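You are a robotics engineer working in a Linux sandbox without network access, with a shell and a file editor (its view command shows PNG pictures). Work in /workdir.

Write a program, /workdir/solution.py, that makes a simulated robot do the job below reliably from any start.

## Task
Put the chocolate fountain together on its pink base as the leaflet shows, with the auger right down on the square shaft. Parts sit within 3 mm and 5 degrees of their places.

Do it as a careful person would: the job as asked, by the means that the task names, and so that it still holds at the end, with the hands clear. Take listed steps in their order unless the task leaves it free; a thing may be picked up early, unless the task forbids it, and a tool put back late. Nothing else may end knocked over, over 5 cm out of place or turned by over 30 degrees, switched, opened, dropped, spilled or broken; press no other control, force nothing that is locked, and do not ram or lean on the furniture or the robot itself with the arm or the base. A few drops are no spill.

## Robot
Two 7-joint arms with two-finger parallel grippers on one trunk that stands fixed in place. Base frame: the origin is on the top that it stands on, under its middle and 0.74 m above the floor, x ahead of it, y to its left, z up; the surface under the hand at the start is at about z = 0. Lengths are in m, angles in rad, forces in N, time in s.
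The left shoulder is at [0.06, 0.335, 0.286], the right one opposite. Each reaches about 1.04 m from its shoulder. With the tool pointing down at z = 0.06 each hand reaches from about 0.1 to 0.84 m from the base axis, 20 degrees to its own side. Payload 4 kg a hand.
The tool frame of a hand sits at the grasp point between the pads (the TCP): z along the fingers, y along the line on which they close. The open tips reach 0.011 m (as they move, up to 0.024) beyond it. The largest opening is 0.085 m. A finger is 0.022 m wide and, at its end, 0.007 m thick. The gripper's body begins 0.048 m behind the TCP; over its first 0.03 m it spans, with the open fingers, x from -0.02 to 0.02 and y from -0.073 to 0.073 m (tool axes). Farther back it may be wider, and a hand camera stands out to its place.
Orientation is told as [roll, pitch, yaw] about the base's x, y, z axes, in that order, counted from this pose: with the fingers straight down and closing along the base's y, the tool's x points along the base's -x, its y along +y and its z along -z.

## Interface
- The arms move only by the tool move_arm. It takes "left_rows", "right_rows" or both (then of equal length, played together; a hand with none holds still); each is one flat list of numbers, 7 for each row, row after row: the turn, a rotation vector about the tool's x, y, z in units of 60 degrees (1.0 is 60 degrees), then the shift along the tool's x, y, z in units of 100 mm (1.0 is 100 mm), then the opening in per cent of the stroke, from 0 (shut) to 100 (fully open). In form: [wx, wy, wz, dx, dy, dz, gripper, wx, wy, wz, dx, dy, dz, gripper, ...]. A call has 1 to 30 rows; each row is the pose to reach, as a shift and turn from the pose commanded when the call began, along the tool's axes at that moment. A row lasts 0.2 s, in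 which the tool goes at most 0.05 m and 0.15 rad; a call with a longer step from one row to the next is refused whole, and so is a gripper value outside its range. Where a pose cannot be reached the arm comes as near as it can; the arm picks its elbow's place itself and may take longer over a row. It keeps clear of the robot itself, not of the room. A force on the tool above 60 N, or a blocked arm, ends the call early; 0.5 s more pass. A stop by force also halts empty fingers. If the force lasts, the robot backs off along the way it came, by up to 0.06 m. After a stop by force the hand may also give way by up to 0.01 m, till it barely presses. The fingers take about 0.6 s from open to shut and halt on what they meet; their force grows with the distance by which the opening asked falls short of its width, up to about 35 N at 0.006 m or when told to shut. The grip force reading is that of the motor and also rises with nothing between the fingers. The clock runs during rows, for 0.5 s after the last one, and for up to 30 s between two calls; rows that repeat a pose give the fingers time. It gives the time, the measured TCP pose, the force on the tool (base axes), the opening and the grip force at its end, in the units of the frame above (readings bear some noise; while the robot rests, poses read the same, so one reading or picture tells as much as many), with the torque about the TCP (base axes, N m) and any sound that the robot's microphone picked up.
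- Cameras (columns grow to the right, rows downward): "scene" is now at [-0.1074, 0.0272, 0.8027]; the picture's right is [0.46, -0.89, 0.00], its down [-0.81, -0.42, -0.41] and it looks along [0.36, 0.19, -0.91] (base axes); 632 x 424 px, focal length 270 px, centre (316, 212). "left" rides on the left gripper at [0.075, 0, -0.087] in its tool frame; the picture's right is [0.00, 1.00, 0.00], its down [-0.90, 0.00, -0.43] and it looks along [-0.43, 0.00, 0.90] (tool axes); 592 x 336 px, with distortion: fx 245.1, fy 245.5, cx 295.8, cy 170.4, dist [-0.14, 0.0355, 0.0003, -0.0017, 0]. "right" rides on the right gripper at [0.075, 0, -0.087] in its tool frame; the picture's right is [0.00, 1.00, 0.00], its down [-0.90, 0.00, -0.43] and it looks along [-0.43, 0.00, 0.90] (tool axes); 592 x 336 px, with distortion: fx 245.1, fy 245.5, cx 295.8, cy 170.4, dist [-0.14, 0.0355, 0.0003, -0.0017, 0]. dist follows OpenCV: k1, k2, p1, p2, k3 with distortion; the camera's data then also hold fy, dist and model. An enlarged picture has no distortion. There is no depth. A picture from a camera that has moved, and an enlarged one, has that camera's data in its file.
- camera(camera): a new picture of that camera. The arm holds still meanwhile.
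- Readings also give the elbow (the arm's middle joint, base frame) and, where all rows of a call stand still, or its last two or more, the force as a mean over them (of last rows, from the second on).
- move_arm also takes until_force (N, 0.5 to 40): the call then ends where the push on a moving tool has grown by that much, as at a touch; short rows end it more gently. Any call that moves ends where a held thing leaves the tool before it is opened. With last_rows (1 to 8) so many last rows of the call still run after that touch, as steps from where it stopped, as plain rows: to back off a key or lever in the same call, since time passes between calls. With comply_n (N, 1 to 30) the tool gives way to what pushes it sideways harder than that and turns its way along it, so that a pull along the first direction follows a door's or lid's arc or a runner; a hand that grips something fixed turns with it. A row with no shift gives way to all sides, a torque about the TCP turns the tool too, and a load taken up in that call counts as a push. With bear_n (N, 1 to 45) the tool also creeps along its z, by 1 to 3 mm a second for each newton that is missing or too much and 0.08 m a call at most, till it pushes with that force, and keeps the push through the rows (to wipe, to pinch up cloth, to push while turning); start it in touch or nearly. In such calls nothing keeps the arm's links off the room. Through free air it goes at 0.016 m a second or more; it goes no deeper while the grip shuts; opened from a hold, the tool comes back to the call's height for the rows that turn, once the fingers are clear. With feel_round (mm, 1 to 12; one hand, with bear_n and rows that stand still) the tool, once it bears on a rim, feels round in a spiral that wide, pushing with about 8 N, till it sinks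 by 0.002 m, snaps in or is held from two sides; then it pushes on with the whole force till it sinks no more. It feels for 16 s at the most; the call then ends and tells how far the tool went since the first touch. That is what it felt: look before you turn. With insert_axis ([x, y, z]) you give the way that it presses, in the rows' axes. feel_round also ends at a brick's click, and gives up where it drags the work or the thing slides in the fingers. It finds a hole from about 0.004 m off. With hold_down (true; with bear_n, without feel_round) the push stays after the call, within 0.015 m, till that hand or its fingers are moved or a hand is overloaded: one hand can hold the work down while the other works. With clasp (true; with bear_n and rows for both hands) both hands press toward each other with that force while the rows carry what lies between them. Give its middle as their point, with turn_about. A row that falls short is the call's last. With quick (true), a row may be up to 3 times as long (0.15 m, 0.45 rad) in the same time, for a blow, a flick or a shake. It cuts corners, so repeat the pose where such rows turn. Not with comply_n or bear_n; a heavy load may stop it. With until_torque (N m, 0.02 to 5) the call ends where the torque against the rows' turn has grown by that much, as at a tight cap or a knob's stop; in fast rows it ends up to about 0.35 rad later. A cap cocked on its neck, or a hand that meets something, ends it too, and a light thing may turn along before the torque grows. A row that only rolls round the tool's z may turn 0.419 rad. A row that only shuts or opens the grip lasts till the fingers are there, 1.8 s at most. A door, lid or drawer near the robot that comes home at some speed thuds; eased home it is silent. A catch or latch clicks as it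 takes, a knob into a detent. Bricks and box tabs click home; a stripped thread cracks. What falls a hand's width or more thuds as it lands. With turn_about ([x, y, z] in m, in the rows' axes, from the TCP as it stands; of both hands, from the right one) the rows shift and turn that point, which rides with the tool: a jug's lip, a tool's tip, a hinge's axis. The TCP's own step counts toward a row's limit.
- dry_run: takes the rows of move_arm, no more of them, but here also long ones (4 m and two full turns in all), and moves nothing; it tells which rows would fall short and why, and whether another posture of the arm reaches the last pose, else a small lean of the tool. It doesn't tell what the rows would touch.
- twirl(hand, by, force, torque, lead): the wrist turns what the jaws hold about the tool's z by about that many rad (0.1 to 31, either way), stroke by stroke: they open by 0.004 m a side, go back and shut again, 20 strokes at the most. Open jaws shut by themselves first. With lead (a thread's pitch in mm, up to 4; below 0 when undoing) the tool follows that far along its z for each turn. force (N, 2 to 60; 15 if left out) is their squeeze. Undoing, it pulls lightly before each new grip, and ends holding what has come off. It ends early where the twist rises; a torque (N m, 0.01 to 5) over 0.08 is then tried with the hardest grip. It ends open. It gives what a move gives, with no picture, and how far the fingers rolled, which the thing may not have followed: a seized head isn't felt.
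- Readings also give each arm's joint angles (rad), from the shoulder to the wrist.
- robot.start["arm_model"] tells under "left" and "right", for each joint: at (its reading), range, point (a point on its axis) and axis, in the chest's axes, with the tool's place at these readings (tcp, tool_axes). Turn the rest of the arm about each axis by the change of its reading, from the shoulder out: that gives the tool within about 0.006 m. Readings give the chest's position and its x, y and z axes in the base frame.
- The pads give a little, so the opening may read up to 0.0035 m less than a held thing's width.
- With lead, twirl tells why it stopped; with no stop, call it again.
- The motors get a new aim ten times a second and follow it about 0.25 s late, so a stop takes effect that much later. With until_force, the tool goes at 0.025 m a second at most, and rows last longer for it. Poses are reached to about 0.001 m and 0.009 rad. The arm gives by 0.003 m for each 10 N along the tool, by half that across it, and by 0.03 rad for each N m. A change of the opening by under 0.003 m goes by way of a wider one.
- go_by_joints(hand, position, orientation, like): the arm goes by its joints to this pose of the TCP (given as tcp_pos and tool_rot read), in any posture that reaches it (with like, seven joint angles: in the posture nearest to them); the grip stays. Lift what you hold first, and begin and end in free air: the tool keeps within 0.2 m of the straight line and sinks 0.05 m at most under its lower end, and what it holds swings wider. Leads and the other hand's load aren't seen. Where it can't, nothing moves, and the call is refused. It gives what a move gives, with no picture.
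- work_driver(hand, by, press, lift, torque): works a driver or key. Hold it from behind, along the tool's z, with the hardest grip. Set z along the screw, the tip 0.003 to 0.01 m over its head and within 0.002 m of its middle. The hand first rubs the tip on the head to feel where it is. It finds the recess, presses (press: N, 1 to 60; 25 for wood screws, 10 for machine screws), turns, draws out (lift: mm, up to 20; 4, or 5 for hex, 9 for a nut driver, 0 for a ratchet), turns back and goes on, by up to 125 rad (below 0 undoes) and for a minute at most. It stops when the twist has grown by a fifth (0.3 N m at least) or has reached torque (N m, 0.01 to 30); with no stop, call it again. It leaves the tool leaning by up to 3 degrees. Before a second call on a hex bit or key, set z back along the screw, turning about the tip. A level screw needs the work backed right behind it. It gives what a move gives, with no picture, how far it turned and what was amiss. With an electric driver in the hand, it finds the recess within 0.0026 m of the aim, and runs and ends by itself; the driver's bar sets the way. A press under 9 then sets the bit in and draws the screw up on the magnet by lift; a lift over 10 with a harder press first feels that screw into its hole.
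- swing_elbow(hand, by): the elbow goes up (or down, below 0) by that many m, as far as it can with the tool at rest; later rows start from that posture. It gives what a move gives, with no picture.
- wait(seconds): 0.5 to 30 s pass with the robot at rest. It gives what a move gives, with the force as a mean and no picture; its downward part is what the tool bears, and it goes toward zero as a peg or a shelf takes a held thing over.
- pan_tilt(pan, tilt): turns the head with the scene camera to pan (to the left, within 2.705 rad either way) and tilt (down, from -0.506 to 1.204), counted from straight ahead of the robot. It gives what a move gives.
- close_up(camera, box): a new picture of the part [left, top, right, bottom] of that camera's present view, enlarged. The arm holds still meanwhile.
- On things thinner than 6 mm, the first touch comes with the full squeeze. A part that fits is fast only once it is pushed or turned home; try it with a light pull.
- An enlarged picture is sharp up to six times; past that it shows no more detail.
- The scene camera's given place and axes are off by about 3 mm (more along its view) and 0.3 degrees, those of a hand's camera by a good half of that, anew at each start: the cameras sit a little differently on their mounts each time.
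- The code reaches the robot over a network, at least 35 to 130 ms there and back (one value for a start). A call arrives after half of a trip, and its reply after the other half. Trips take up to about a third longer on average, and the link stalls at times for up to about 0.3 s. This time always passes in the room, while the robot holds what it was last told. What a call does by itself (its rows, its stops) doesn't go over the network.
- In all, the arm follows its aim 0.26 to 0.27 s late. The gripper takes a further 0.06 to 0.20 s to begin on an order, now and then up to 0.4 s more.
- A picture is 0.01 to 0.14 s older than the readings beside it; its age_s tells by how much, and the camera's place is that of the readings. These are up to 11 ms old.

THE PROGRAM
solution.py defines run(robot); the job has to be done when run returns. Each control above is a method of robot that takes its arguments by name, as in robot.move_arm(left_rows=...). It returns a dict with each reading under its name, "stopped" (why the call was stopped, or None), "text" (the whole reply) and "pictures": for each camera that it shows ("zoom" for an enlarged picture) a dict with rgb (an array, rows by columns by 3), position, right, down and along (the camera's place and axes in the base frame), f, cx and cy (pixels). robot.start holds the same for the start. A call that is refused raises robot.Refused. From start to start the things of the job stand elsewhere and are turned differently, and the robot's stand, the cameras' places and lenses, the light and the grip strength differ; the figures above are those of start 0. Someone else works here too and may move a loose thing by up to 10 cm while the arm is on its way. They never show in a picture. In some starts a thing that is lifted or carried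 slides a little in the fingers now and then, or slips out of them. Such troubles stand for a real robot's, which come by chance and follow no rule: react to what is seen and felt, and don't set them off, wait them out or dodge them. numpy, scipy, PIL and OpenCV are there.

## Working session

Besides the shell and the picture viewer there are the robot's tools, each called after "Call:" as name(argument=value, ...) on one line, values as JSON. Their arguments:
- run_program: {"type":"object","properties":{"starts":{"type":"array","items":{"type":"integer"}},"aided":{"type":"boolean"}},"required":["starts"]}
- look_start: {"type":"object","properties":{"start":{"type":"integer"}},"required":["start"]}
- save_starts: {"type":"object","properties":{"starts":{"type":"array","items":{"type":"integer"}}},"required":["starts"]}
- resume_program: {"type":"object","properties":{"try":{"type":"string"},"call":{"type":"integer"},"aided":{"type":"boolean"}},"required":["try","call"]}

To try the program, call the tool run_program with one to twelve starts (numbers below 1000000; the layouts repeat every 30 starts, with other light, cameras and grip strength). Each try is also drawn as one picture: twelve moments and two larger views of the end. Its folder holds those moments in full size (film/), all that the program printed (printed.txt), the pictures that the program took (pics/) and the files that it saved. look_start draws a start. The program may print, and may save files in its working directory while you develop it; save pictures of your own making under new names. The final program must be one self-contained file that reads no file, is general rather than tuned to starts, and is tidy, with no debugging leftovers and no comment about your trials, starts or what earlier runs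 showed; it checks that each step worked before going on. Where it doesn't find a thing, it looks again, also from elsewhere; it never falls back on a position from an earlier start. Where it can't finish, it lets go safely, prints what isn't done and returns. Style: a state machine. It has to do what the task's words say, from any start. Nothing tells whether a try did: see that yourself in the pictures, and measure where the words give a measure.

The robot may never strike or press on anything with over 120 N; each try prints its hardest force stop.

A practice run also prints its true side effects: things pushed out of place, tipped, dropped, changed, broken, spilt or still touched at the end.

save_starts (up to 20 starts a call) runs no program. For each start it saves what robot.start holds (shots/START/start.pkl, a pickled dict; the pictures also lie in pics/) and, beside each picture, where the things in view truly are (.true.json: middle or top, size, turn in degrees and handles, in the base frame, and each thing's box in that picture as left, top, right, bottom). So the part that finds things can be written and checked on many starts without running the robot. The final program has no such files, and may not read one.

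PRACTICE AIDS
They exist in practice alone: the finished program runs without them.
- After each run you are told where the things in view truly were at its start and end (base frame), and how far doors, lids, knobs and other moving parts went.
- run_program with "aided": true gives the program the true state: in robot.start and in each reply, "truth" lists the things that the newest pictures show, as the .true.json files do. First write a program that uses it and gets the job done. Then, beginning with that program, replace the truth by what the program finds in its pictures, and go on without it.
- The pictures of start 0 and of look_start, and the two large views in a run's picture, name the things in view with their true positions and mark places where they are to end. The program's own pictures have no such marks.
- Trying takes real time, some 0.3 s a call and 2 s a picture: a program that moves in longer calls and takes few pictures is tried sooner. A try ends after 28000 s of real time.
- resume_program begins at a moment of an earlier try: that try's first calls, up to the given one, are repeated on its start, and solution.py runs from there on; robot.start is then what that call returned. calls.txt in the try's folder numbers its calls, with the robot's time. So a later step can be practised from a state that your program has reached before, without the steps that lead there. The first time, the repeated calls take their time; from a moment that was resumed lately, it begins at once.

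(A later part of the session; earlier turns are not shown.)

Call:
run_program(starts=[1,2,3,5,6,7,8,9,10,12,13,14], aided=true)

```text
start 1: the program ran to its end; ended at 212 s after 82 calls; force stops 0; side effects: none; picture: runs/021_start1/film.png
truly, at the start (base frame, m): fountain base middle [0.303, 0.123, 0.042], turned -82.0 degrees; fountain basin middle [0.265, 0.33, 0.018], turned -92.0 degrees; fountain auger middle [0.343, 0.543, 0.083], turned -92.0 degrees; fountain tower middle [0.406, 0.506, 0.078], turned -5.0 degrees; large fountain tier middle [0.131, 0.053, 0.018], turned -12.0 degrees; middle fountain tier middle [0.093, -0.158, 0.016], turned 64.0 degrees; small fountain tier middle [0.314, -0.387, 0.015], turned 143.0 degrees; fountain crown middle [0.47, 0.363, 0.014], turned -2.0 degrees; auger stabiliser middle [0.249, -0.225, 0.017], turned 1.0 degrees; leaflet middle [0.578, 0.083, 0.133], turned -102.0 degrees
truly, at the end (base frame, m): fountain base middle [0.303, 0.123, 0.042], turned -82.0 degrees; fountain basin middle [0.304, 0.122, 0.074], turned -64.0 degrees; fountain auger middle [0.443, 0.445, 0.013], turned -31.0 degrees; fountain tower middle [0.406, 0.506, 0.078], turned -5.0 degrees; large fountain tier middle [0.131, 0.053, 0.018], turned -12.0 degrees; middle fountain tier middle [0.093, -0.158, 0.016], turned 64.0 degrees; small fountain tier middle [0.314, -0.387, 0.015], turned 143.0 degrees; fountain crown middle [0.47, 0.363, 0.014], turned -2.0 degrees; auger stabiliser middle [0.249, -0.225, 0.017], turned 1.0 degrees; leaflet middle [0.578, 0.083, 0.133], turned -102.0 degrees
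Not done: carry

start 2: the program ran to its end; ended at 836 s after 330 calls; force stops 0; side effects: none; picture: runs/021_start2/film.png
truly, at the start (base frame, m): fountain base middle [0.243, 0.269, 0.042], turned -59.0 degrees; fountain basin middle [0.235, 0.508, 0.018], turned -179.0 degrees; fountain auger middle [0.148, 0.625, 0.083], turned -71.0 degrees; fountain tower middle [0.444, 0.518, 0.078], turned -142.0 degrees; large fountain tier middle [0.205, 0.077, 0.018], turned -90.0 degrees; middle fountain tier middle [0.359, 0.0, 0.016], turned 89.0 degrees; small fountain tier middle [0.171, -0.297, 0.015], turned 103.0 degrees; auger stabiliser middle [0.414, -0.232, 0.017], turned 115.0 degrees; leaflet middle [0.585, 0.209, 0.133], turned -85.0 degrees
truly, at the end (base frame, m): fountain base middle [0.183, 0.241, 0.042], turned -62.0 degrees; fountain basin middle [0.183, 0.24, 0.074], turned 87.0 degrees; fountain auger middle [0.183, 0.24, 0.152], turned -154.0 degrees; fountain tower middle [0.182, 0.239, 0.138], turned -88.0 degrees; large fountain tier middle [0.182, 0.24, 0.118], turned -72.0 degrees; middle fountain tier middle [0.181, 0.239, 0.154], turned 93.0 degrees; small fountain tier middle [0.182, 0.239, 0.187], turned 95.0 degrees; fountain crown middle [0.182, 0.239, 0.219], turned -132.0 degrees; auger stabiliser middle [0.181, 0.239, 0.235], turned 97.0 degrees
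The fountain is together.

start 3: the program ran to its end; ended at 720 s after 302 calls; force stops 0; side effects: none; picture: runs/021_start3/film.png
truly, at the start (base frame, m): fountain base middle [0.15, 0.152, 0.042], turned 176.0 degrees; fountain basin middle [0.346, 0.211, 0.018], turned 12.0 degrees; fountain tower middle [0.379, 0.379, 0.078], turned -118.0 degrees; large fountain tier middle [0.359, 0.023, 0.018], turned -171.0 degrees; middle fountain tier middle [0.485, -0.19, 0.016], turned 3.0 degrees; small fountain tier middle [0.223, -0.376, 0.015], turned -39.0 degrees; fountain crown middle [0.369, 0.538, 0.014], turned -6.0 degrees; auger stabiliser middle [0.353, -0.103, 0.017], turned 174.0 degrees; leaflet middle [0.574, 0.119, 0.133], turned -86.0 degrees
truly, at the end (base frame, m): fountain base middle [0.15, 0.152, 0.042], turned 176.0 degrees; fountain basin middle [0.15, 0.152, 0.074], turned 47.0 degrees; fountain auger middle [0.15, 0.152, 0.152], turned 177.0 degrees; fountain tower middle [0.149, 0.152, 0.138], turned -133.0 degrees; large fountain tier middle [0.149, 0.153, 0.118], turned 138.0 degrees; middle fountain tier middle [0.149, 0.152, 0.154], turned 33.0 degrees; small fountain tier middle [0.149, 0.152, 0.187], turned -117.0 degrees; fountain crown middle [0.15, 0.152, 0.219], turned -90.0 degrees; auger stabiliser middle [0.151, 0.153, 0.235], turned -166.0 degrees
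The fountain is together.

start 5: the program ran to its end; ended at 350 s after 149 calls; force stops 0; side effects: none; picture: runs/021_start5/film.png
truly, at the start (base frame, m): fountain base middle [0.175, -0.168, 0.042], turned 46.0 degrees; fountain basin middle [0.27, 0.104, 0.018], turned 165.0 degrees; fountain auger middle [0.29, 0.288, 0.083], turned -93.0 degrees; fountain tower middle [0.142, 0.404, 0.078], turned -85.0 degrees; large fountain tier middle [0.461, -0.475, 0.018], turned -67.0 degrees; middle fountain tier middle [0.215, -0.352, 0.016], turned -169.0 degrees; small fountain tier middle [0.297, -0.53, 0.015], turned -127.0 degrees; fountain crown middle [0.426, 0.353, 0.014], turned 46.0 degrees; auger stabiliser middle [0.37, -0.352, 0.017], turned 166.0 degrees; leaflet middle [0.581, -0.139, 0.133], turned -98.0 degrees
truly, at the end (base frame, m): fountain base middle [0.237, -0.199, 0.042], turned 45.0 degrees; fountain basin middle [0.238, -0.2, 0.074], turned -157.0 degrees; fountain auger middle [0.237, -0.199, 0.152], turned -43.0 degrees; fountain tower middle [0.142, 0.403, 0.078], turned -81.0 degrees; large fountain tier middle [0.461, -0.475, 0.018], turned -67.0 degrees; middle fountain tier middle [0.215, -0.352, 0.016], turned -169.0 degrees; small fountain tier middle [0.297, -0.53, 0.015], turned -127.0 degrees; fountain crown middle [0.426, 0.353, 0.014], turned 46.0 degrees; auger stabiliser middle [0.37, -0.352, 0.017], turned 166.0 degrees
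Not done: carry

start 6: the program ran to its end; ended at 720 s after 313 calls; force stops 0; side effects: none; picture: runs/021_start6/film.png
truly, at the start (base frame, m): fountain base middle [0.276, 0.145, 0.042], turned -156.0 degrees; fountain basin middle [0.359, 0.378, 0.018], turned -172.0 degrees; fountain auger middle [0.224, 0.454, 0.083], turned -72.0 degrees; fountain tower middle [0.396, 0.546, 0.078], turned 94.0 degrees; large fountain tier middle [0.274, -0.045, 0.018], turned -104.0 degrees; middle fountain tier middle [0.082, -0.166, 0.016], turned -148.0 degrees; small fountain tier middle [0.348, -0.217, 0.015], turned 97.0 degrees; auger stabiliser middle [0.246, -0.326, 0.017], turned 107.0 degrees; leaflet middle [0.567, 0.009, 0.133], turned -99.0 degrees
truly, at the end (base frame, m): fountain base middle [0.195, 0.183, 0.042], turned -157.0 degrees; fountain basin middle [0.195, 0.183, 0.074], turned -99.0 degrees; fountain auger middle [0.194, 0.184, 0.152], turned 23.0 degrees; fountain tower middle [0.194, 0.182, 0.138], turned 23.0 degrees; large fountain tier middle [0.193, 0.181, 0.118], turned -125.0 degrees; middle fountain tier middle [0.193, 0.182, 0.154], turned -150.0 degrees; small fountain tier middle [0.193, 0.182, 0.187], turned 102.0 degrees; fountain crown middle [0.194, 0.183, 0.219], turned 55.0 degrees; auger stabiliser middle [0.192, 0.184, 0.235], turned 75.0 degrees
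The fountain is together.

start 7: the program ran to its end; ended at 656 s after 261 calls; force stops 0; side effects: none; picture: runs/021_start7/film.png
truly, at the start (base frame, m): fountain base middle [0.267, 0.04, 0.042], turned -71.0 degrees; fountain basin middle [0.22, 0.24, 0.018], turned 90.0 degrees; fountain auger middle [0.353, 0.459, 0.083], turned -119.0 degrees; fountain tower middle [0.202, 0.405, 0.078], turned 122.0 degrees; large fountain tier middle [0.213, -0.183, 0.018], turned 134.0 degrees; middle fountain tier middle [0.433, -0.224, 0.016], turned -98.0 degrees; small fountain tier middle [0.235, -0.462, 0.015], turned -73.0 degrees; fountain crown middle [0.417, 0.04, 0.014], turned -147.0 degrees; auger stabiliser middle [0.354, -0.1, 0.017], turned 153.0 degrees; leaflet middle [0.577, 0.068, 0.133], turned -91.0 degrees
truly, at the end (base frame, m): fountain base middle [0.267, 0.04, 0.042], turned -71.0 degrees; fountain basin middle [0.267, 0.039, 0.074], turned 70.0 degrees; fountain auger middle [0.266, 0.04, 0.152], turned -161.0 degrees; fountain tower middle [0.266, 0.039, 0.138], turned 149.0 degrees; large fountain tier middle [0.267, 0.039, 0.118], turned 130.0 degrees; middle fountain tier middle [0.266, 0.039, 0.154], turned -68.0 degrees; small fountain tier middle [0.266, 0.039, 0.187], turned 56.0 degrees; fountain crown middle [0.266, 0.039, 0.219], turned -134.0 degrees; auger stabiliser middle [0.265, 0.041, 0.235], turned -179.0 degrees
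The fountain is together.

start 8: the program ran to its end; ended at 377 s after 153 calls; force stops 0; side effects: none; picture: runs/021_start8/film.png
truly, at the start (base frame, m): fountain base middle [0.263, 0.202, 0.042], turned -90.0 degrees; fountain basin middle [0.321, 0.433, 0.018], turned -175.0 degrees; fountain tower middle [0.126, 0.628, 0.078], turned 126.0 degrees; large fountain tier middle [0.057, 0.174, 0.018], turned -110.0 degrees; middle fountain tier middle [0.199, -0.105, 0.016], turned -79.0 degrees; small fountain tier middle [0.453, -0.141, 0.015], turned -128.0 degrees; fountain crown middle [0.403, 0.253, 0.014], turned -5.0 degrees; auger stabiliser middle [0.278, 0.005, 0.017], turned -156.0 degrees; leaflet middle [0.567, 0.246, 0.133], turned -92.0 degrees
truly, at the end (base frame, m): fountain base middle [0.263, 0.202, 0.042], turned -90.0 degrees; fountain basin middle [0.264, 0.202, 0.074], turned -113.0 degrees; fountain auger middle [0.264, 0.202, 0.152], turned 97.0 degrees; fountain tower middle [0.264, 0.201, 0.138], turned 32.0 degrees; large fountain tier middle [0.055, 0.175, 0.018], turned -110.0 degrees; middle fountain tier middle [0.199, -0.105, 0.016], turned -79.0 degrees; small fountain tier middle [0.453, -0.141, 0.015], turned -128.0 degrees; fountain crown middle [0.403, 0.253, 0.014], turned -5.0 degrees
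Not done: carry

start 9: the program ran to its end; ended at 313 s after 119 calls; force stops 0; side effects: none; picture: runs/021_start9/film.png
truly, at the start (base frame, m): fountain base middle [0.178, -0.139, 0.042], turned 120.0 degrees; fountain basin middle [0.181, 0.151, 0.018], turned 54.0 degrees; fountain auger middle [0.307, 0.395, 0.083], turned -73.0 degrees; fountain tower middle [0.217, 0.341, 0.078], turned 45.0 degrees; large fountain tier middle [0.361, -0.152, 0.018], turned -83.0 degrees; middle fountain tier middle [0.444, -0.309, 0.016], turned 70.0 degrees; small fountain tier middle [0.316, -0.464, 0.015], turned -56.0 degrees; fountain crown middle [0.4, 0.274, 0.014], turned -81.0 degrees; auger stabiliser middle [0.358, 0.051, 0.017], turned -59.0 degrees; leaflet middle [0.571, -0.002, 0.133], turned -89.0 degrees
truly, at the end (base frame, m): fountain base middle [0.178, -0.139, 0.042], turned 120.0 degrees; fountain basin middle [0.178, -0.138, 0.074], turned 133.0 degrees; fountain auger middle [0.178, -0.14, 0.152], turned -58.0 degrees; fountain tower middle [0.237, 0.108, 0.078], turned 78.0 degrees; large fountain tier middle [0.361, -0.152, 0.018], turned -83.0 degrees; middle fountain tier middle [0.444, -0.309, 0.016], turned 70.0 degrees; small fountain tier middle [0.316, -0.464, 0.015], turned -56.0 degrees; fountain crown middle [0.4, 0.274, 0.014], turned -81.0 degrees; auger stabiliser middle [0.358, 0.051, 0.017], turned -59.0 degrees; leaflet middle [0.571, -0.002, 0.133], turned -89.0 degrees
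Not done: carry

start 10: the program ran to its end; ended at 610 s after 258 calls; force stops 0; side effects: none; picture: runs/021_start10/film.png
truly, at the start (base frame, m): fountain base middle [0.212, -0.056, 0.042], turned -6.0 degrees; fountain basin middle [0.242, 0.121, 0.018], turned -88.0 degrees; fountain auger middle [0.17, 0.319, 0.083], turned -79.0 degrees; fountain tower middle [0.444, 0.262, 0.078], turned 35.0 degrees; large fountain tier middle [0.179, -0.223, 0.018], turned 93.0 degrees; middle fountain tier middle [0.194, -0.377, 0.016], turned 28.0 degrees; small fountain tier middle [0.356, -0.313, 0.015], turned 72.0 degrees; fountain crown middle [0.327, 0.314, 0.014], turned 97.0 degrees; auger stabiliser middle [0.363, -0.036, 0.017], turned -57.0 degrees; leaflet middle [0.532, -0.062, 0.133], turned -85.0 degrees
truly, at the end (base frame, m): fountain base middle [0.212, -0.056, 0.042], turned -6.0 degrees; fountain basin middle [0.213, -0.055, 0.074], turned -45.0 degrees; fountain auger middle [0.213, -0.055, 0.152], turned -95.0 degrees; fountain tower middle [0.213, -0.055, 0.138], turned -28.0 degrees; large fountain tier middle [0.213, -0.055, 0.118], turned 96.0 degrees; middle fountain tier middle [0.212, -0.054, 0.154], turned -5.0 degrees; small fountain tier middle [0.212, -0.054, 0.187], turned 102.0 degrees; fountain crown middle [0.214, -0.055, 0.219], turned 97.0 degrees; auger stabiliser middle [0.212, -0.054, 0.235], turned -39.0 degrees
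The fountain is together.

start 12: the program ran to its end; ended at 626 s after 252 calls; force stops 0; side effects: none; picture: runs/021_start12/film.png
truly, at the start (base frame, m): fountain base middle [0.243, -0.105, 0.042], turned -94.0 degrees; fountain basin middle [0.274, 0.108, 0.018], turned 94.0 degrees; fountain auger middle [0.154, 0.25, 0.083], turned -118.0 degrees; fountain tower middle [0.403, 0.251, 0.078], turned -70.0 degrees; large fountain tier middle [0.29, -0.269, 0.018], turned -94.0 degrees; middle fountain tier middle [0.163, -0.432, 0.016], turned -105.0 degrees; small fountain tier middle [0.459, -0.377, 0.015], turned -7.0 degrees; fountain crown middle [0.194, 0.358, 0.014], turned -105.0 degrees; auger stabiliser middle [0.407, -0.048, 0.017], turned 11.0 degrees; leaflet middle [0.582, -0.085, 0.133], turned -80.0 degrees
truly, at the end (base frame, m): fountain base middle [0.243, -0.105, 0.042], turned -94.0 degrees; fountain basin middle [0.243, -0.106, 0.074], turned 135.0 degrees; fountain auger middle [0.243, -0.106, 0.152], turned -93.0 degrees; fountain tower middle [0.243, -0.105, 0.138], turned -116.0 degrees; large fountain tier middle [0.243, -0.105, 0.118], turned -71.0 degrees; middle fountain tier middle [0.243, -0.105, 0.154], turned -136.0 degrees; small fountain tier middle [0.244, -0.105, 0.187], turned 64.0 degrees; fountain crown middle [0.243, -0.106, 0.219], turned -81.0 degrees; auger stabiliser middle [0.243, -0.105, 0.235], turned 24.0 degrees
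The fountain is together.

start 13: the program ran to its end; ended at 702 s after 293 calls; force stops 0; side effects: none; picture: runs/021_start13/film.png
truly, at the start (base frame, m): fountain base middle [0.192, 0.038, 0.042], turned 112.0 degrees; fountain basin middle [0.259, 0.273, 0.018], turned -99.0 degrees; fountain tower middle [0.406, 0.437, 0.078], turned -2.0 degrees; large fountain tier middle [0.258, -0.147, 0.018], turned -72.0 degrees; middle fountain tier middle [0.428, -0.323, 0.016], turned -31.0 degrees; small fountain tier middle [0.237, -0.422, 0.015], turned 97.0 degrees; fountain crown middle [0.391, 0.54, 0.014], turned -95.0 degrees; auger stabiliser middle [0.229, -0.275, 0.017], turned -35.0 degrees; leaflet middle [0.539, 0.155, 0.133], turned -81.0 degrees
truly, at the end (base frame, m): fountain base middle [0.192, 0.038, 0.042], turned 112.0 degrees; fountain basin middle [0.192, 0.039, 0.074], turned -104.0 degrees; fountain auger middle [0.192, 0.039, 0.152], turned -65.0 degrees; fountain tower middle [0.192, 0.038, 0.138], turned -88.0 degrees; large fountain tier middle [0.192, 0.039, 0.118], turned -69.0 degrees; middle fountain tier middle [0.191, 0.038, 0.154], turned -82.0 degrees; small fountain tier middle [0.191, 0.038, 0.187], turned 33.0 degrees; fountain crown middle [0.191, 0.039, 0.219], turned 163.0 degrees; auger stabiliser middle [0.19, 0.039, 0.235], turned -25.0 degrees
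The fountain is together.

start 14: the program ran to its end; ended at 666 s after 280 calls; force stops 0; side effects: none; picture: runs/021_start14/film.png
truly, at the start (base frame, m): fountain base middle [0.153, 0.117, 0.042], turned 80.0 degrees; fountain basin middle [0.258, 0.34, 0.018], turned 92.0 degrees; fountain auger middle [0.333, 0.475, 0.083], turned -87.0 degrees; fountain tower middle [0.16, 0.498, 0.078], turned 134.0 degrees; large fountain tier middle [0.386, 0.022, 0.018], turned 2.0 degrees; middle fountain tier middle [0.19, -0.13, 0.016], turned 97.0 degrees; small fountain tier middle [0.24, -0.381, 0.015], turned -116.0 degrees; fountain crown middle [0.402, 0.186, 0.014], turned -102.0 degrees; auger stabiliser middle [0.29, -0.291, 0.017], turned 159.0 degrees; leaflet middle [0.58, 0.057, 0.133], turned -92.0 degrees
truly, at the end (base frame, m): fountain base middle [0.153, 0.117, 0.042], turned 80.0 degrees; fountain basin middle [0.153, 0.117, 0.074], turned 64.0 degrees; fountain auger middle [0.153, 0.117, 0.152], turned 172.0 degrees; fountain tower middle [0.154, 0.118, 0.138], turned 146.0 degrees; large fountain tier middle [0.155, 0.118, 0.118], turned -37.0 degrees; middle fountain tier middle [0.154, 0.118, 0.154], turned 91.0 degrees; small fountain tier middle [0.154, 0.118, 0.187], turned -172.0 degrees; fountain crown middle [0.154, 0.117, 0.219], turned -147.0 degrees; auger stabiliser middle [0.154, 0.118, 0.235], turned 169.0 degrees
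The fountain is together.
```

```bash
cd /workdir && for s in 1 5 8 9; do echo == $s; tail -9 runs/021_start$s/log.txt | cut -c1-420; done; grep -h "MOVED" runs/02[01]_*/log.txt | cut -c1-120
```

```text
== 1
   [26] standing left basin m0.71 c1.00 r0.56 dz0.9 [304.34 121.43  56.44] y-155 l0.0 T[304, 122, 74] z56 y-64 l0
#72 t188 cpu56 approach auger left
   [27] standing left auger m0.69 c1.00 r0.73 dz0.8 [343.94 542.13  -0.07] y-99 l0.0 T[343, 543, 83] z0 y-92 l0
   [28] standing left auger m0.68 c1.00 r0.70 dz-0.5 [344.2  541.78  -0.08] y-126 l0.0 T[343, 543, 83] z0 y-92 l0
#80 t203 cpu58 take auger left
   #81 move_arm left t204 F[-0.2 -0.2 -0.4] M[0.01 0.02 0.01] o26.5 [344.53 542.33   0.02] y-126 l0.0 
#81 t204 cpu58 bring auger left
   #82 move_arm left t212 F[0.  0.8 0.5] M[-0.05 -0.03  0.01] o0.1 [399.13 332.64 201.02] y-165 l0.1 ['heard: thud', 'stopped in row 30 (left hand): the held thing left the tool; the commanded pose is now the measured one']
END 82 calls 36 pics cpu 59.189295994
== 5
   [42] standing left basin m0.74 c0.87 r0.63 dz1.1 [ 239.13 -199.78   56.45] y114 l0.0 T[238, -200, 74] z56 y-157 l0
#139 t317 cpu79 approach tower left
   [43] standing left tower m0.69 c1.00 r0.57 dz0.1 [143.19 404.12   0.02] y71 l0.0 T[142, 404, 78] z0 y-85 l0
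   [44] standing left tower m0.80 c1.00 r0.00 dz0.0 [143.28 404.07   0.02] y71 l0.0 T[142, 404, 78] z0 y-85 l0
#147 t345 cpu83 take tower left
   #148 move_arm left t347 F[-0.3  0.1  0.1] M[ 0.03  0.03 -0.01] o35.1 [143.34 403.37  -0.48] y71 l0.0 
#148 t347 cpu83 bring tower left
   #149 move_arm left t350 F[ 0.2 -0.3 -1. ] M[0.02 0.01 0.03] o0.0 [142.72 403.49  74.32] y71 l0.2 ['stopped in row 8 (left hand): the held thing left the tool; the commanded pose is now the measured one']
END 149 calls 58 pics cpu 83.197053233
== 8
   [48] standing left tower m0.71 c0.97 r0.55 dz0.5 [263.87 199.69  59.72] y14 l0.0 T[264, 201, 138] z60 y32 l0
#143 t349 cpu95 approach large tier left
   [49] standing left large tier m0.76 c1.00 r0.00 dz1.7 [ 56.96 172.57   0.14] y0 l0.0 T[57, 174, 18] z0 y-110 l0
   [50] standing left large tier m0.72 c1.00 r0.00 dz1.3 [ 57.04 172.57   0.17] y0 l0.0 T[57, 174, 18] z0 y-110 l0
#151 t372 cpu96 take large tier left
   #152 move_arm left t374 F[ 0.6 -1.   0.4] M[0.01 0.05 0.  ] o51.4 [ 57.1  172.77   0.26] y0 l0.4 
#152 t374 cpu96 bring large tier left
   #153 move_arm left t377 F[-0.2  0.1 -0.1] M[0.01 0.01 0.01] o0.1 [ 57.14 173.05 102.44] y0 l0.7 ['stopped in row 10 (left hand): the held thing left the tool; the commanded pose is now the measured one']
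END 153 calls 61 pics cpu 96.54021759
== 9
   [32] standing right basin m0.77 c0.82 r0.58 dz0.5 [ 176.92 -137.99   56.46] y134 l0.0 T[178, -138, 74] z56 y133 l0
#109 t285 cpu70 approach tower right
   [33] standing right tower m0.81 c1.00 r0.46 dz1.0 [215.85 341.78  -0.03] y104 l0.0 T[217, 341, 78] z0 y45 l0
   [34] standing right tower m0.77 c1.00 r0.34 dz-0.2 [216.1  342.24  -0.03] y146 l0.0 T[217, 341, 78] z0 y45 l0
#117 t305 cpu73 take tower right
   #118 move_arm right t306 F[-0.3 -0.7  0.6] M[0.02 0.04 0.01] o35.6 [215.61 342.13  -0.13] y146 l0.2 
#118 t306 cpu73 bring tower right
   #119 move_arm right t313 F[-0.1 -1.   0.6] M[ 0.    0.02 -0.02] o0.1 [229.63  57.2   65.08] y-171 l0.4 ['stopped in row 29 (right hand): the held thing left the tool; the commanded pose is now the measured one']
END 119 calls 43 pics cpu 73.079622265
   !! MOVED base [0.147, 0.201, 0.042] -> [0.201, 0.184, 0.042] 0
   !! MOVED base [0.203, 0.183, 0.042] -> [0.21, 0.181, 0.042] 0
   !! MOVED base [0.243, 0.269, 0.042] -> [0.186, 0.242, 0.042] 0
   !! MOVED base [0.175, -0.168, 0.042] -> [0.237, -0.199, 0.042] 0
   !! MOVED base [0.276, 0.145, 0.042] -> [0.195, 0.183, 0.042] 0
```

```bash
cd /workdir && for s in 2 3 6 7 10 12 13 14; do echo == $s; grep -A3 "nominal" runs/021_start$s/log.txt | grep "nominal\|held" | paste - - | sed -E 's/ +/ /g; s/nominal//; s/mid.*\] T.* o([0-9.]+)\t/o\1/; s/held (left|right)//' | cut -c1-200; done
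```

```text
== 2
  [182.08 241.05 301.01] y-93 l0.1 o58.8 [29]  basin m0.71 c0.76 r0.56 dz0.4 [181.03 242.57 301.02] y-92 l0.1 T[181, 241, 318] z300 y87 l0
  [182.95 239.32 99.68] y47 l0.2 o26.4 [35]  auger m0.40 c0.98 r0.42 dz0.2 [183.15 241.24 99.68] y164 l0.2 T[183, 240, 183] z100 y156 l0
  [182.61 242.55 248.44] y-104 l0.3 o35.6 [41]  tower m0.63 c0.98 r0.35 dz0.4 [183.49 242.58 248.45] y-80 l0.3 T[183, 241, 326] z248 y-88 l0
  [182.1 238.48 249.59] y19 l0.1 o52.6 [47]  large tier m0.84 c0.84 r0.00 dz0.7 [181.9 239.34 249.61] y19 l0.1 T[181, 239, 267] z249 y-72 l0
  [182.41 240.57 250.06] y4 l0.2 o46.6 [53]  middle tier m0.70 c0.99 r0.00 dz0.9 [182.32 241.27 250.08] y4 l0.2 T[182, 241, 266] z250 y93 l0
  [182.94 240.06 248.1 ] y-8 l0.4 o43.5 [59]  small tier m0.86 c0.99 r0.00 dz1.9 [182.15 240.93 248.15] y-8 l0.4 T[183, 240, 263] z248 y95 l1
  [183.25 242.54 249.21] y-72 l0.2 o55.2 [65]  crown m0.76 c0.99 r0.00 dz2.3 [183.8 243.82 249.26] y-72 l0.2 T[183, 243, 263] z249 y-132 l0
  [182.1 238.43 249.34] y37 l0.4 o15.4 [71]  stabiliser m0.61 c0.73 r0.64 dz-0.8 [182.41 238.41 249.32] y37 l0.4 T[182, 238, 266] z249 y97 l0
== 3
  [149.86 152.99 98.83] y47 l0.2 o59.0 nominal [150.77 150.3 102.16] y109 l0.3 mid [151.09 150.61 185.16] T[152, 149, 185] z102 y116 l0 o26.3
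 [35]  auger m0.56 c0.97 r0.53 dz0.1 [152.66 147.5 102.16] y80 l0.3 T[152, 149, 185] z102 y116 l0	  [149.26 152.13 249.31] y137 l0.2 mid [148.96 152.09 326.81] T[149, 154, 327] z249 y-133 l0 o35.5
 [41]  tower m0.52 c0.94 r0.54 dz0.1 [150.77 153.06 249.32] y-178 l0.2 T[149, 154, 327] z249 y-133 l0	  [151.67 149.91 249.14] y-52 l0.1 mid [151.67 149.93 266.64] T[152, 150, 267] z249 y138 l0 o51.0
 [47]  large tier m0.81 c0.83 r0.00 dz1.6 [153.02 148.86 249.18] y-52 l0.1 T[152, 150, 267] z249 y138 l0	  [147.11 148.97 248.54] y29 l0.3 mid [147.17 148.9 264.54] T[144, 150, 263] z246 y33 l1 o47.5
 [53]  middle tier m0.72 c1.00 r0.00 dz-0.9 [145.17 149.33 248.53] y29 l0.3 T[144, 150, 263] z246 y33 l1	  [151.6 153.66 250.38] y-80 l0.2 mid [151.58 153.7 264.88] T[152, 153, 264] z249 y-118 l0 o41.
 [59]  small tier m0.68 c0.97 r0.00 dz0.2 [153.2 152.29 250.39] y-80 l0.2 T[152, 153, 264] z249 y-118 l0	  [147.93 151.45 249.13] y-87 l0.1 mid [147.93 151.44 263.13] T[149, 151, 263] z249 y-90 l0 o53
 [65]  crown m0.76 c0.98 r0.00 dz1.1 [150.22 150.32 249.16] y-87 l0.1 T[149, 151, 263] z249 y-90 l0	  [150.48 151.87 248.75] y73 l0.2 mid [150.44 151.92 265.24] T[150, 153, 266] z249 y-166 l0 o15.9
 [71]  stabiliser m0.68 c0.72 r0.72 dz0.2 [150.33 151.66 248.75] y74 l0.2 T[150, 153, 265] z249 y-166 l0	
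== 6
  [196.65 182.08 97.42] y81 l0.2 o58.6 nominal [197.54 184.13 96.83] y-94 l0.2 mid [197.44 183.93 179.83] T[197, 183, 180] z97 y-52 l1 o26.2
 [33]  auger m0.54 c0.98 r0.53 dz-0.4 [198.12 185.59 96.83] y125 l0.2 T[198, 184, 180] z96 y-52 l1	  [195.91 185.05 248.01] y8 l0.2 mid [195.8 184.84 325.5 ] T[195, 185, 326] z248 y22 l1 o36.0
 [39]  tower m0.73 c0.99 r0.51 dz0.3 [197.23 186.48 248.02] y38 l0.2 T[196, 185, 326] z248 y22 l1	  [194.26 181.47 249.98] y-21 l0.1 mid [194.23 181.49 267.48] T[193, 181, 267] z250 y-126 l0 o52.5
 [45]  large tier m0.84 c0.87 r0.00 dz1.5 [193.78 180.74 250.02] y-21 l0.1 T[193, 180, 268] z250 y-126 l0	  [191.25 184.41 250.17] y0 l0.3 mid [191.31 184.47 266.17] T[190, 184, 266] z250 y-148 l0 o48
 [51]  middle tier m0.79 c0.99 r0.00 dz0.6 [190.93 184.2 250.18] y0 l0.3 T[190, 183, 266] z250 y-148 l0	  [193.68 183.47 248.67] y6 l0.1 mid [193.68 183.44 263.17] T[193, 184, 263] z248 y103 l0 o41.9
 [57]  small tier m0.81 c0.96 r0.00 dz0.9 [194.5 184.01 248.69] y6 l0.1 T[193, 183, 263] z248 y103 l0	  [194.54 182.76 248.26] y-111 l0.2 mid [194.55 182.72 262.26] T[195, 184, 262] z248 y56 l0 o54.2
 [63]  crown m0.52 c0.98 r0.00 dz-3.8 [195.26 184. 248.19] y-111 l0.2 T[195, 184, 262] z248 y56 l0	  [194.38 186.68 248.83] y74 l0.1 mid [194.38 186.71 265.33] T[193, 187, 265] z249 y74 l0 o15.5
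 [69]  stabiliser m0.69 c0.71 r0.72 dz-0.8 [194.56 187.18 248.81] y74 l0.1 T[193, 186, 265] z249 y74 l0	
== 7
  [265.78 40.52 97.14] y-20 l0.3 o59.0 nominal [266.81 41.32 149.1 ] y160 l0.3 mid [266.77 40.95 232.1 ] T[266, 41, 232] z149 y155 l1 o26.0
 [30]  auger m0.51 c0.96 r0.52 dz0.1 [267.12 42.55 149.11] y158 l0.3 T[267, 41, 232] z149 y155 l1	  [266.16 41.08 248.47] y77 l0.2 mid [266.37 41.1 325.97] T[265, 41, 326] z248 y150 l1 o35.6
 [36]  tower m0.69 c0.98 r0.11 dz-0.9 [266.13 42.4 248.46] y139 l0.2 T[265, 42, 325] z247 y150 l1	  [268.46 37.94 248.88] y-4 l0.1 mid [268.49 37.95 266.38] T[267, 39, 266] z248 y130 l0 o52.6
 [42]  large tier m0.74 c0.86 r0.00 dz0.9 [268.41 38.1 248.9 ] y-4 l0.1 T[267, 38, 266] z248 y130 l0	  [265.73 37.59 249.35] y30 l0.2 mid [265.77 37.64 265.35] T[264, 38, 265] z249 y-68 l0 o48.2
 [48]  middle tier m0.73 c0.99 r0.00 dz0.6 [265.54 37.89 249.37] y30 l0.2 T[264, 38, 265] z249 y-68 l0	  [268.37 39.03 248.61] y129 l0.1 mid [268.4 39.05 263.11] T[269, 38, 263] z248 y56 l0 o43.0
 [54]  small tier m0.82 c0.99 r0.00 dz1.3 [269.56 38.18 248.63] y129 l0.1 T[269, 38, 263] z248 y56 l0	  [266.39 39.53 248.1 ] y14 l0.3 mid [266.39 39.6 262.1 ] T[266, 40, 262] z248 y-134 l0 o54.7
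 [60]  crown m0.68 c0.99 r0.00 dz1.6 [267.12 38.81 248.15] y14 l0.3 T[267, 40, 262] z248 y-134 l0	  [266.45 40.13 250.02] y60 l0.3 mid [266.52 40.08 266.52] T[267, 40, 263] z246 y-180 l0 o15.6
 [66]  stabiliser m0.75 c0.82 r0.77 dz-3.1 [268.34 38.38 249.93] y61 l0.3 T[267, 40, 263] z246 y-180 l0	
== 10
  [212.44 -55.98 97.32] y46 l0.2 o59.4 nominal [213.31 -56.37 149.76] y-100 l0.2 mid [213.08 -56.45 232.76] T[212, -55, 233] z150 y-95 l1 o26.5
 [30]  auger m0.67 c0.99 r0.67 dz1.2 [212.66 -56.02 149.78] y-103 l0.2 T[212, -55, 233] z150 y-95 l0	  [213.6 -57.54 249.39] y176 l0.2 mid [213.34 -57.65 326.88] T[214, -57, 326] z248 y-28 l1 o35.5
 [36]  tower m0.54 c0.97 r0.59 dz-1.3 [214.17 -58.2 249.36] y176 l0.2 T[214, -57, 326] z248 y-28 l1	  [215.68 -55.61 250.34] y4 l0.2 mid [215.64 -55.66 267.84] T[214, -55, 267] z250 y97 l0 o52.8
 [42]  large tier m0.77 c0.82 r0.00 dz0.7 [214.97 -55.39 250.36] y4 l0.2 T[214, -55, 267] z250 y97 l0	  [214.19 -54.62 250.37] y-33 l0.3 mid [214.22 -54.7 266.37] T[214, -54, 266] z250 y-5 l0 o46.4
 [48]  middle tier m0.79 c0.92 r0.00 dz1.3 [214.68 -55.04 250.39] y-33 l0.3 T[214, -54, 266] z250 y-5 l0	  [213.26 -54.1 248.87] y30 l0.4 mid [213.2 -54.03 263.36] T[212, -54, 263] z248 y102 l0 o42.1
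 [54]  small tier m0.63 c0.97 r0.00 dz1.3 [213.19 -54.57 248.9 ] y30 l0.4 T[213, -54, 263] z248 y102 l0	  [213.38 -56.39 248.08] y-0 l0.1 mid [213.37 -56.38 262.08] T[213, -56, 261] z247 y97 l0 o55.6
 [60]  crown m0.72 c0.99 r0.00 dz0.6 [213.59 -55.92 248.09] y-0 l0.1 T[213, -55, 261] z247 y97 l0	  [213.77 -54.58 248.85] y21 l0.2 mid [213.81 -54.63 265.35] T[214, -54, 264] z248 y-39 l0 o15.6
 [66]  stabiliser m0.70 c0.74 r0.71 dz-1.5 [214.88 -54.77 248.81] y21 l0.2 T[214, -54, 264] z248 y-39 l0	
== 12
  [ 242.94 -106.95 97.5 ] y44 l0.1 o58.7 nominal [ 242.13 -106.59 99.79] y160 l0.4 mid [ 242.49 -107.05 182.79] T[243, -108, 183] z100 y-168 l1 o25.9
 [31]  auger m0.61 c0.99 r0.64 dz1.2 [ 242.68 -107.16 99.81] y-170 l0.4 T[244, -107, 183] z100 y-168 l0	  [ 241.73 -105.72 250.64] y72 l0.2 mid [ 241.69 -105.4 328.14] T[242, -106, 329] z251 y-117 l1 
 [37]  tower m0.55 c0.96 r0.34 dz0.0 [ 240.95 -106.25 250.64] y108 l0.2 T[242, -106, 328] z250 y-117 l1	  [ 241.7 -108.03 250.15] y21 l0.1 mid [ 241.68 -108.06 267.65] T[240, -107, 267] z249 y-73 l0 o
 [43]  large tier m0.81 c0.86 r0.00 dz1.0 [ 240.33 -108.27 250.17] y21 l0.1 T[241, -107, 267] z249 y-73 l0	  [ 244.25 -105.9 248.09] y-31 l0.2 mid [ 244.19 -105.87 264.09] T[244, -105, 264] z247 y-136
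 [49]  middle tier m0.70 c0.91 r0.00 dz1.1 [ 244.01 -106.45 248.11] y-31 l0.2 T[244, -106, 264] z247 y-136 l0	  [ 241.91 -106.25 248.78] y70 l0.5 mid [ 242.04 -106.24 263.28] T[242, -105, 263] z248 y6
 [55]  small tier m0.67 c0.97 r0.00 dz1.2 [ 241.94 -106.07 248.82] y70 l0.5 T[243, -105, 263] z249 y63 l0	  [ 242.48 -107.29 249.17] y24 l0.2 mid [ 242.44 -107.31 263.17] T[242, -107, 263] z248 y-81 l
 [61]  crown m0.77 c1.00 r0.00 dz1.7 [ 242.14 -107.23 249.2 ] y24 l0.2 T[243, -107, 263] z248 y-80 l0	  [ 242.23 -106.04 248.71] y25 l0.2 mid [ 242.24 -106.09 265.21] T[242, -106, 266] z249 y25 l0 o15
 [67]  stabiliser m0.76 c0.71 r0.75 dz0.0 [ 241.5 -106.86 248.71] y25 l0.2 T[243, -107, 266] z249 y25 l0	
== 13
  [189.96 39.32 99.02] y76 l0.0 o58.9 nominal [192.39 39.47 150.42] y-149 l0.2 mid [192.13 39.7 233.42] T[192, 39, 233] z149 y-88 l0 o26.4
 [36]  auger m0.85 c0.93 r0.90 dz1.1 [191.83 40.19 150.44] y-88 l0.2 T[192, 40, 232] z149 y-88 l0	  [189.54 40.46 249.96] y109 l0.3 mid [189.86 40.78 327.46] T[189, 41, 328] z250 y-88 l1 o36.1
 [42]  tower m0.44 c0.96 r0.00 dz-0.2 [188.45 41.28 249.96] y-173 l0.3 T[189, 41, 327] z249 y-88 l1	  [191.86 38.55 247.8 ] y4 l0.1 mid [191.87 38.53 265.3 ] T[191, 39, 265] z247 y-69 l0 o52.8
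 [48]  large tier m0.79 c0.86 r0.00 dz0.8 [191.65 39.17 247.82] y4 l0.1 T[191, 39, 265] z247 y-69 l0	  [191.28 39.8 250.76] y-51 l0.2 mid [191.28 39.85 266.76] T[191, 40, 266] z250 y-82 l0 o47.8
 [54]  middle tier m0.73 c0.99 r0.00 dz0.7 [189.78 40.06 250.78] y-51 l0.2 T[191, 40, 266] z250 y-82 l0	  [189.93 38.45 251.11] y-64 l0.2 mid [189.91 38.42 265.61] T[190, 38, 265] z250 y33 l0 o42.9
 [60]  small tier m0.73 c1.00 r0.00 dz1.3 [188.47 38.67 251.14] y-64 l0.2 T[190, 38, 265] z250 y33 l0	  [190.32 39.74 250.9 ] y-102 l0.1 mid [190.3 39.73 264.9 ] T[190, 39, 264] z250 y163 l1 o54.0
 [66]  crown m0.75 c0.99 r0.00 dz0.9 [189.17 39.09 250.93] y-102 l0.1 T[190, 39, 264] z250 y163 l1	  [188.97 41.32 250.79] y96 l0.4 mid [188.87 41.31 267.29] T[190, 40, 267] z251 y-24 l0 o15.3
 [72]  stabiliser m0.78 c0.77 r0.78 dz-0.1 [188.53 40.47 250.78] y96 l0.4 T[190, 39, 267] z251 y-25 l0	
== 14
  [154.91 116.73 98.79] y-25 l0.4 o59.0 nominal [154.78 117.02 151.06] y107 l0.4 mid [155.37 116.88 234.06] T[156, 118, 234] z151 y138 l0 o26.5
 [34]  auger m0.48 c0.96 r0.52 dz-0.0 [156.42 117.57 151.05] y136 l0.4 T[156, 118, 234] z151 y138 l0	  [156.96 115.42 248.53] y48 l0.3 mid [156.62 115.4 326.03] T[155, 115, 326] z249 y146 l0 o34.6
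 [40]  tower m0.72 c0.98 r0.00 dz0.8 [157.42 114.76 248.55] y48 l0.3 T[155, 115, 326] z249 y146 l0	  [154.76 116.81 250.03] y-40 l0.5 mid [154.63 116.76 267.53] T[153, 116, 267] z249 y-38 l1 o51.5
 [46]  large tier m0.79 c0.86 r0.00 dz1.0 [154.25 116.1 250.05] y-40 l0.5 T[153, 116, 267] z249 y-38 l1	  [155.44 117.66 249.83] y-6 l0.2 mid [155.5 117.68 265.83] T[153, 117, 264] z248 y91 l0 o47.8
 [52]  middle tier m0.73 c0.98 r0.00 dz-0.2 [155.25 116.76 249.83] y-6 l0.2 T[153, 117, 264] z248 y91 l0	  [156.38 117.93 248.24] y-56 l0.1 mid [156.38 117.96 262.74] T[156, 118, 263] z248 y-172 l0 o4
 [58]  small tier m0.74 c0.99 r0.00 dz1.9 [156.91 117.34 248.28] y-56 l0.1 T[155, 117, 263] z248 y-172 l0	  [155.35 116.98 249.34] y-45 l0.2 mid [155.32 116.99 263.34] T[154, 119, 263] z249 y-147 l0 o
 [64]  crown m0.70 c0.99 r0.00 dz1.2 [155.99 118.59 249.37] y-45 l0.2 T[155, 119, 263] z249 y-147 l0	  [154.84 118.86 249.77] y49 l0.3 mid [154.81 118.94 266.27] T[154, 119, 266] z249 y169 l0 o15.8
 [70]  stabiliser m0.70 c0.79 r0.72 dz0.4 [155.74 118.9 249.79] y49 l0.3 T[154, 119, 266] z249 y169 l0	
```

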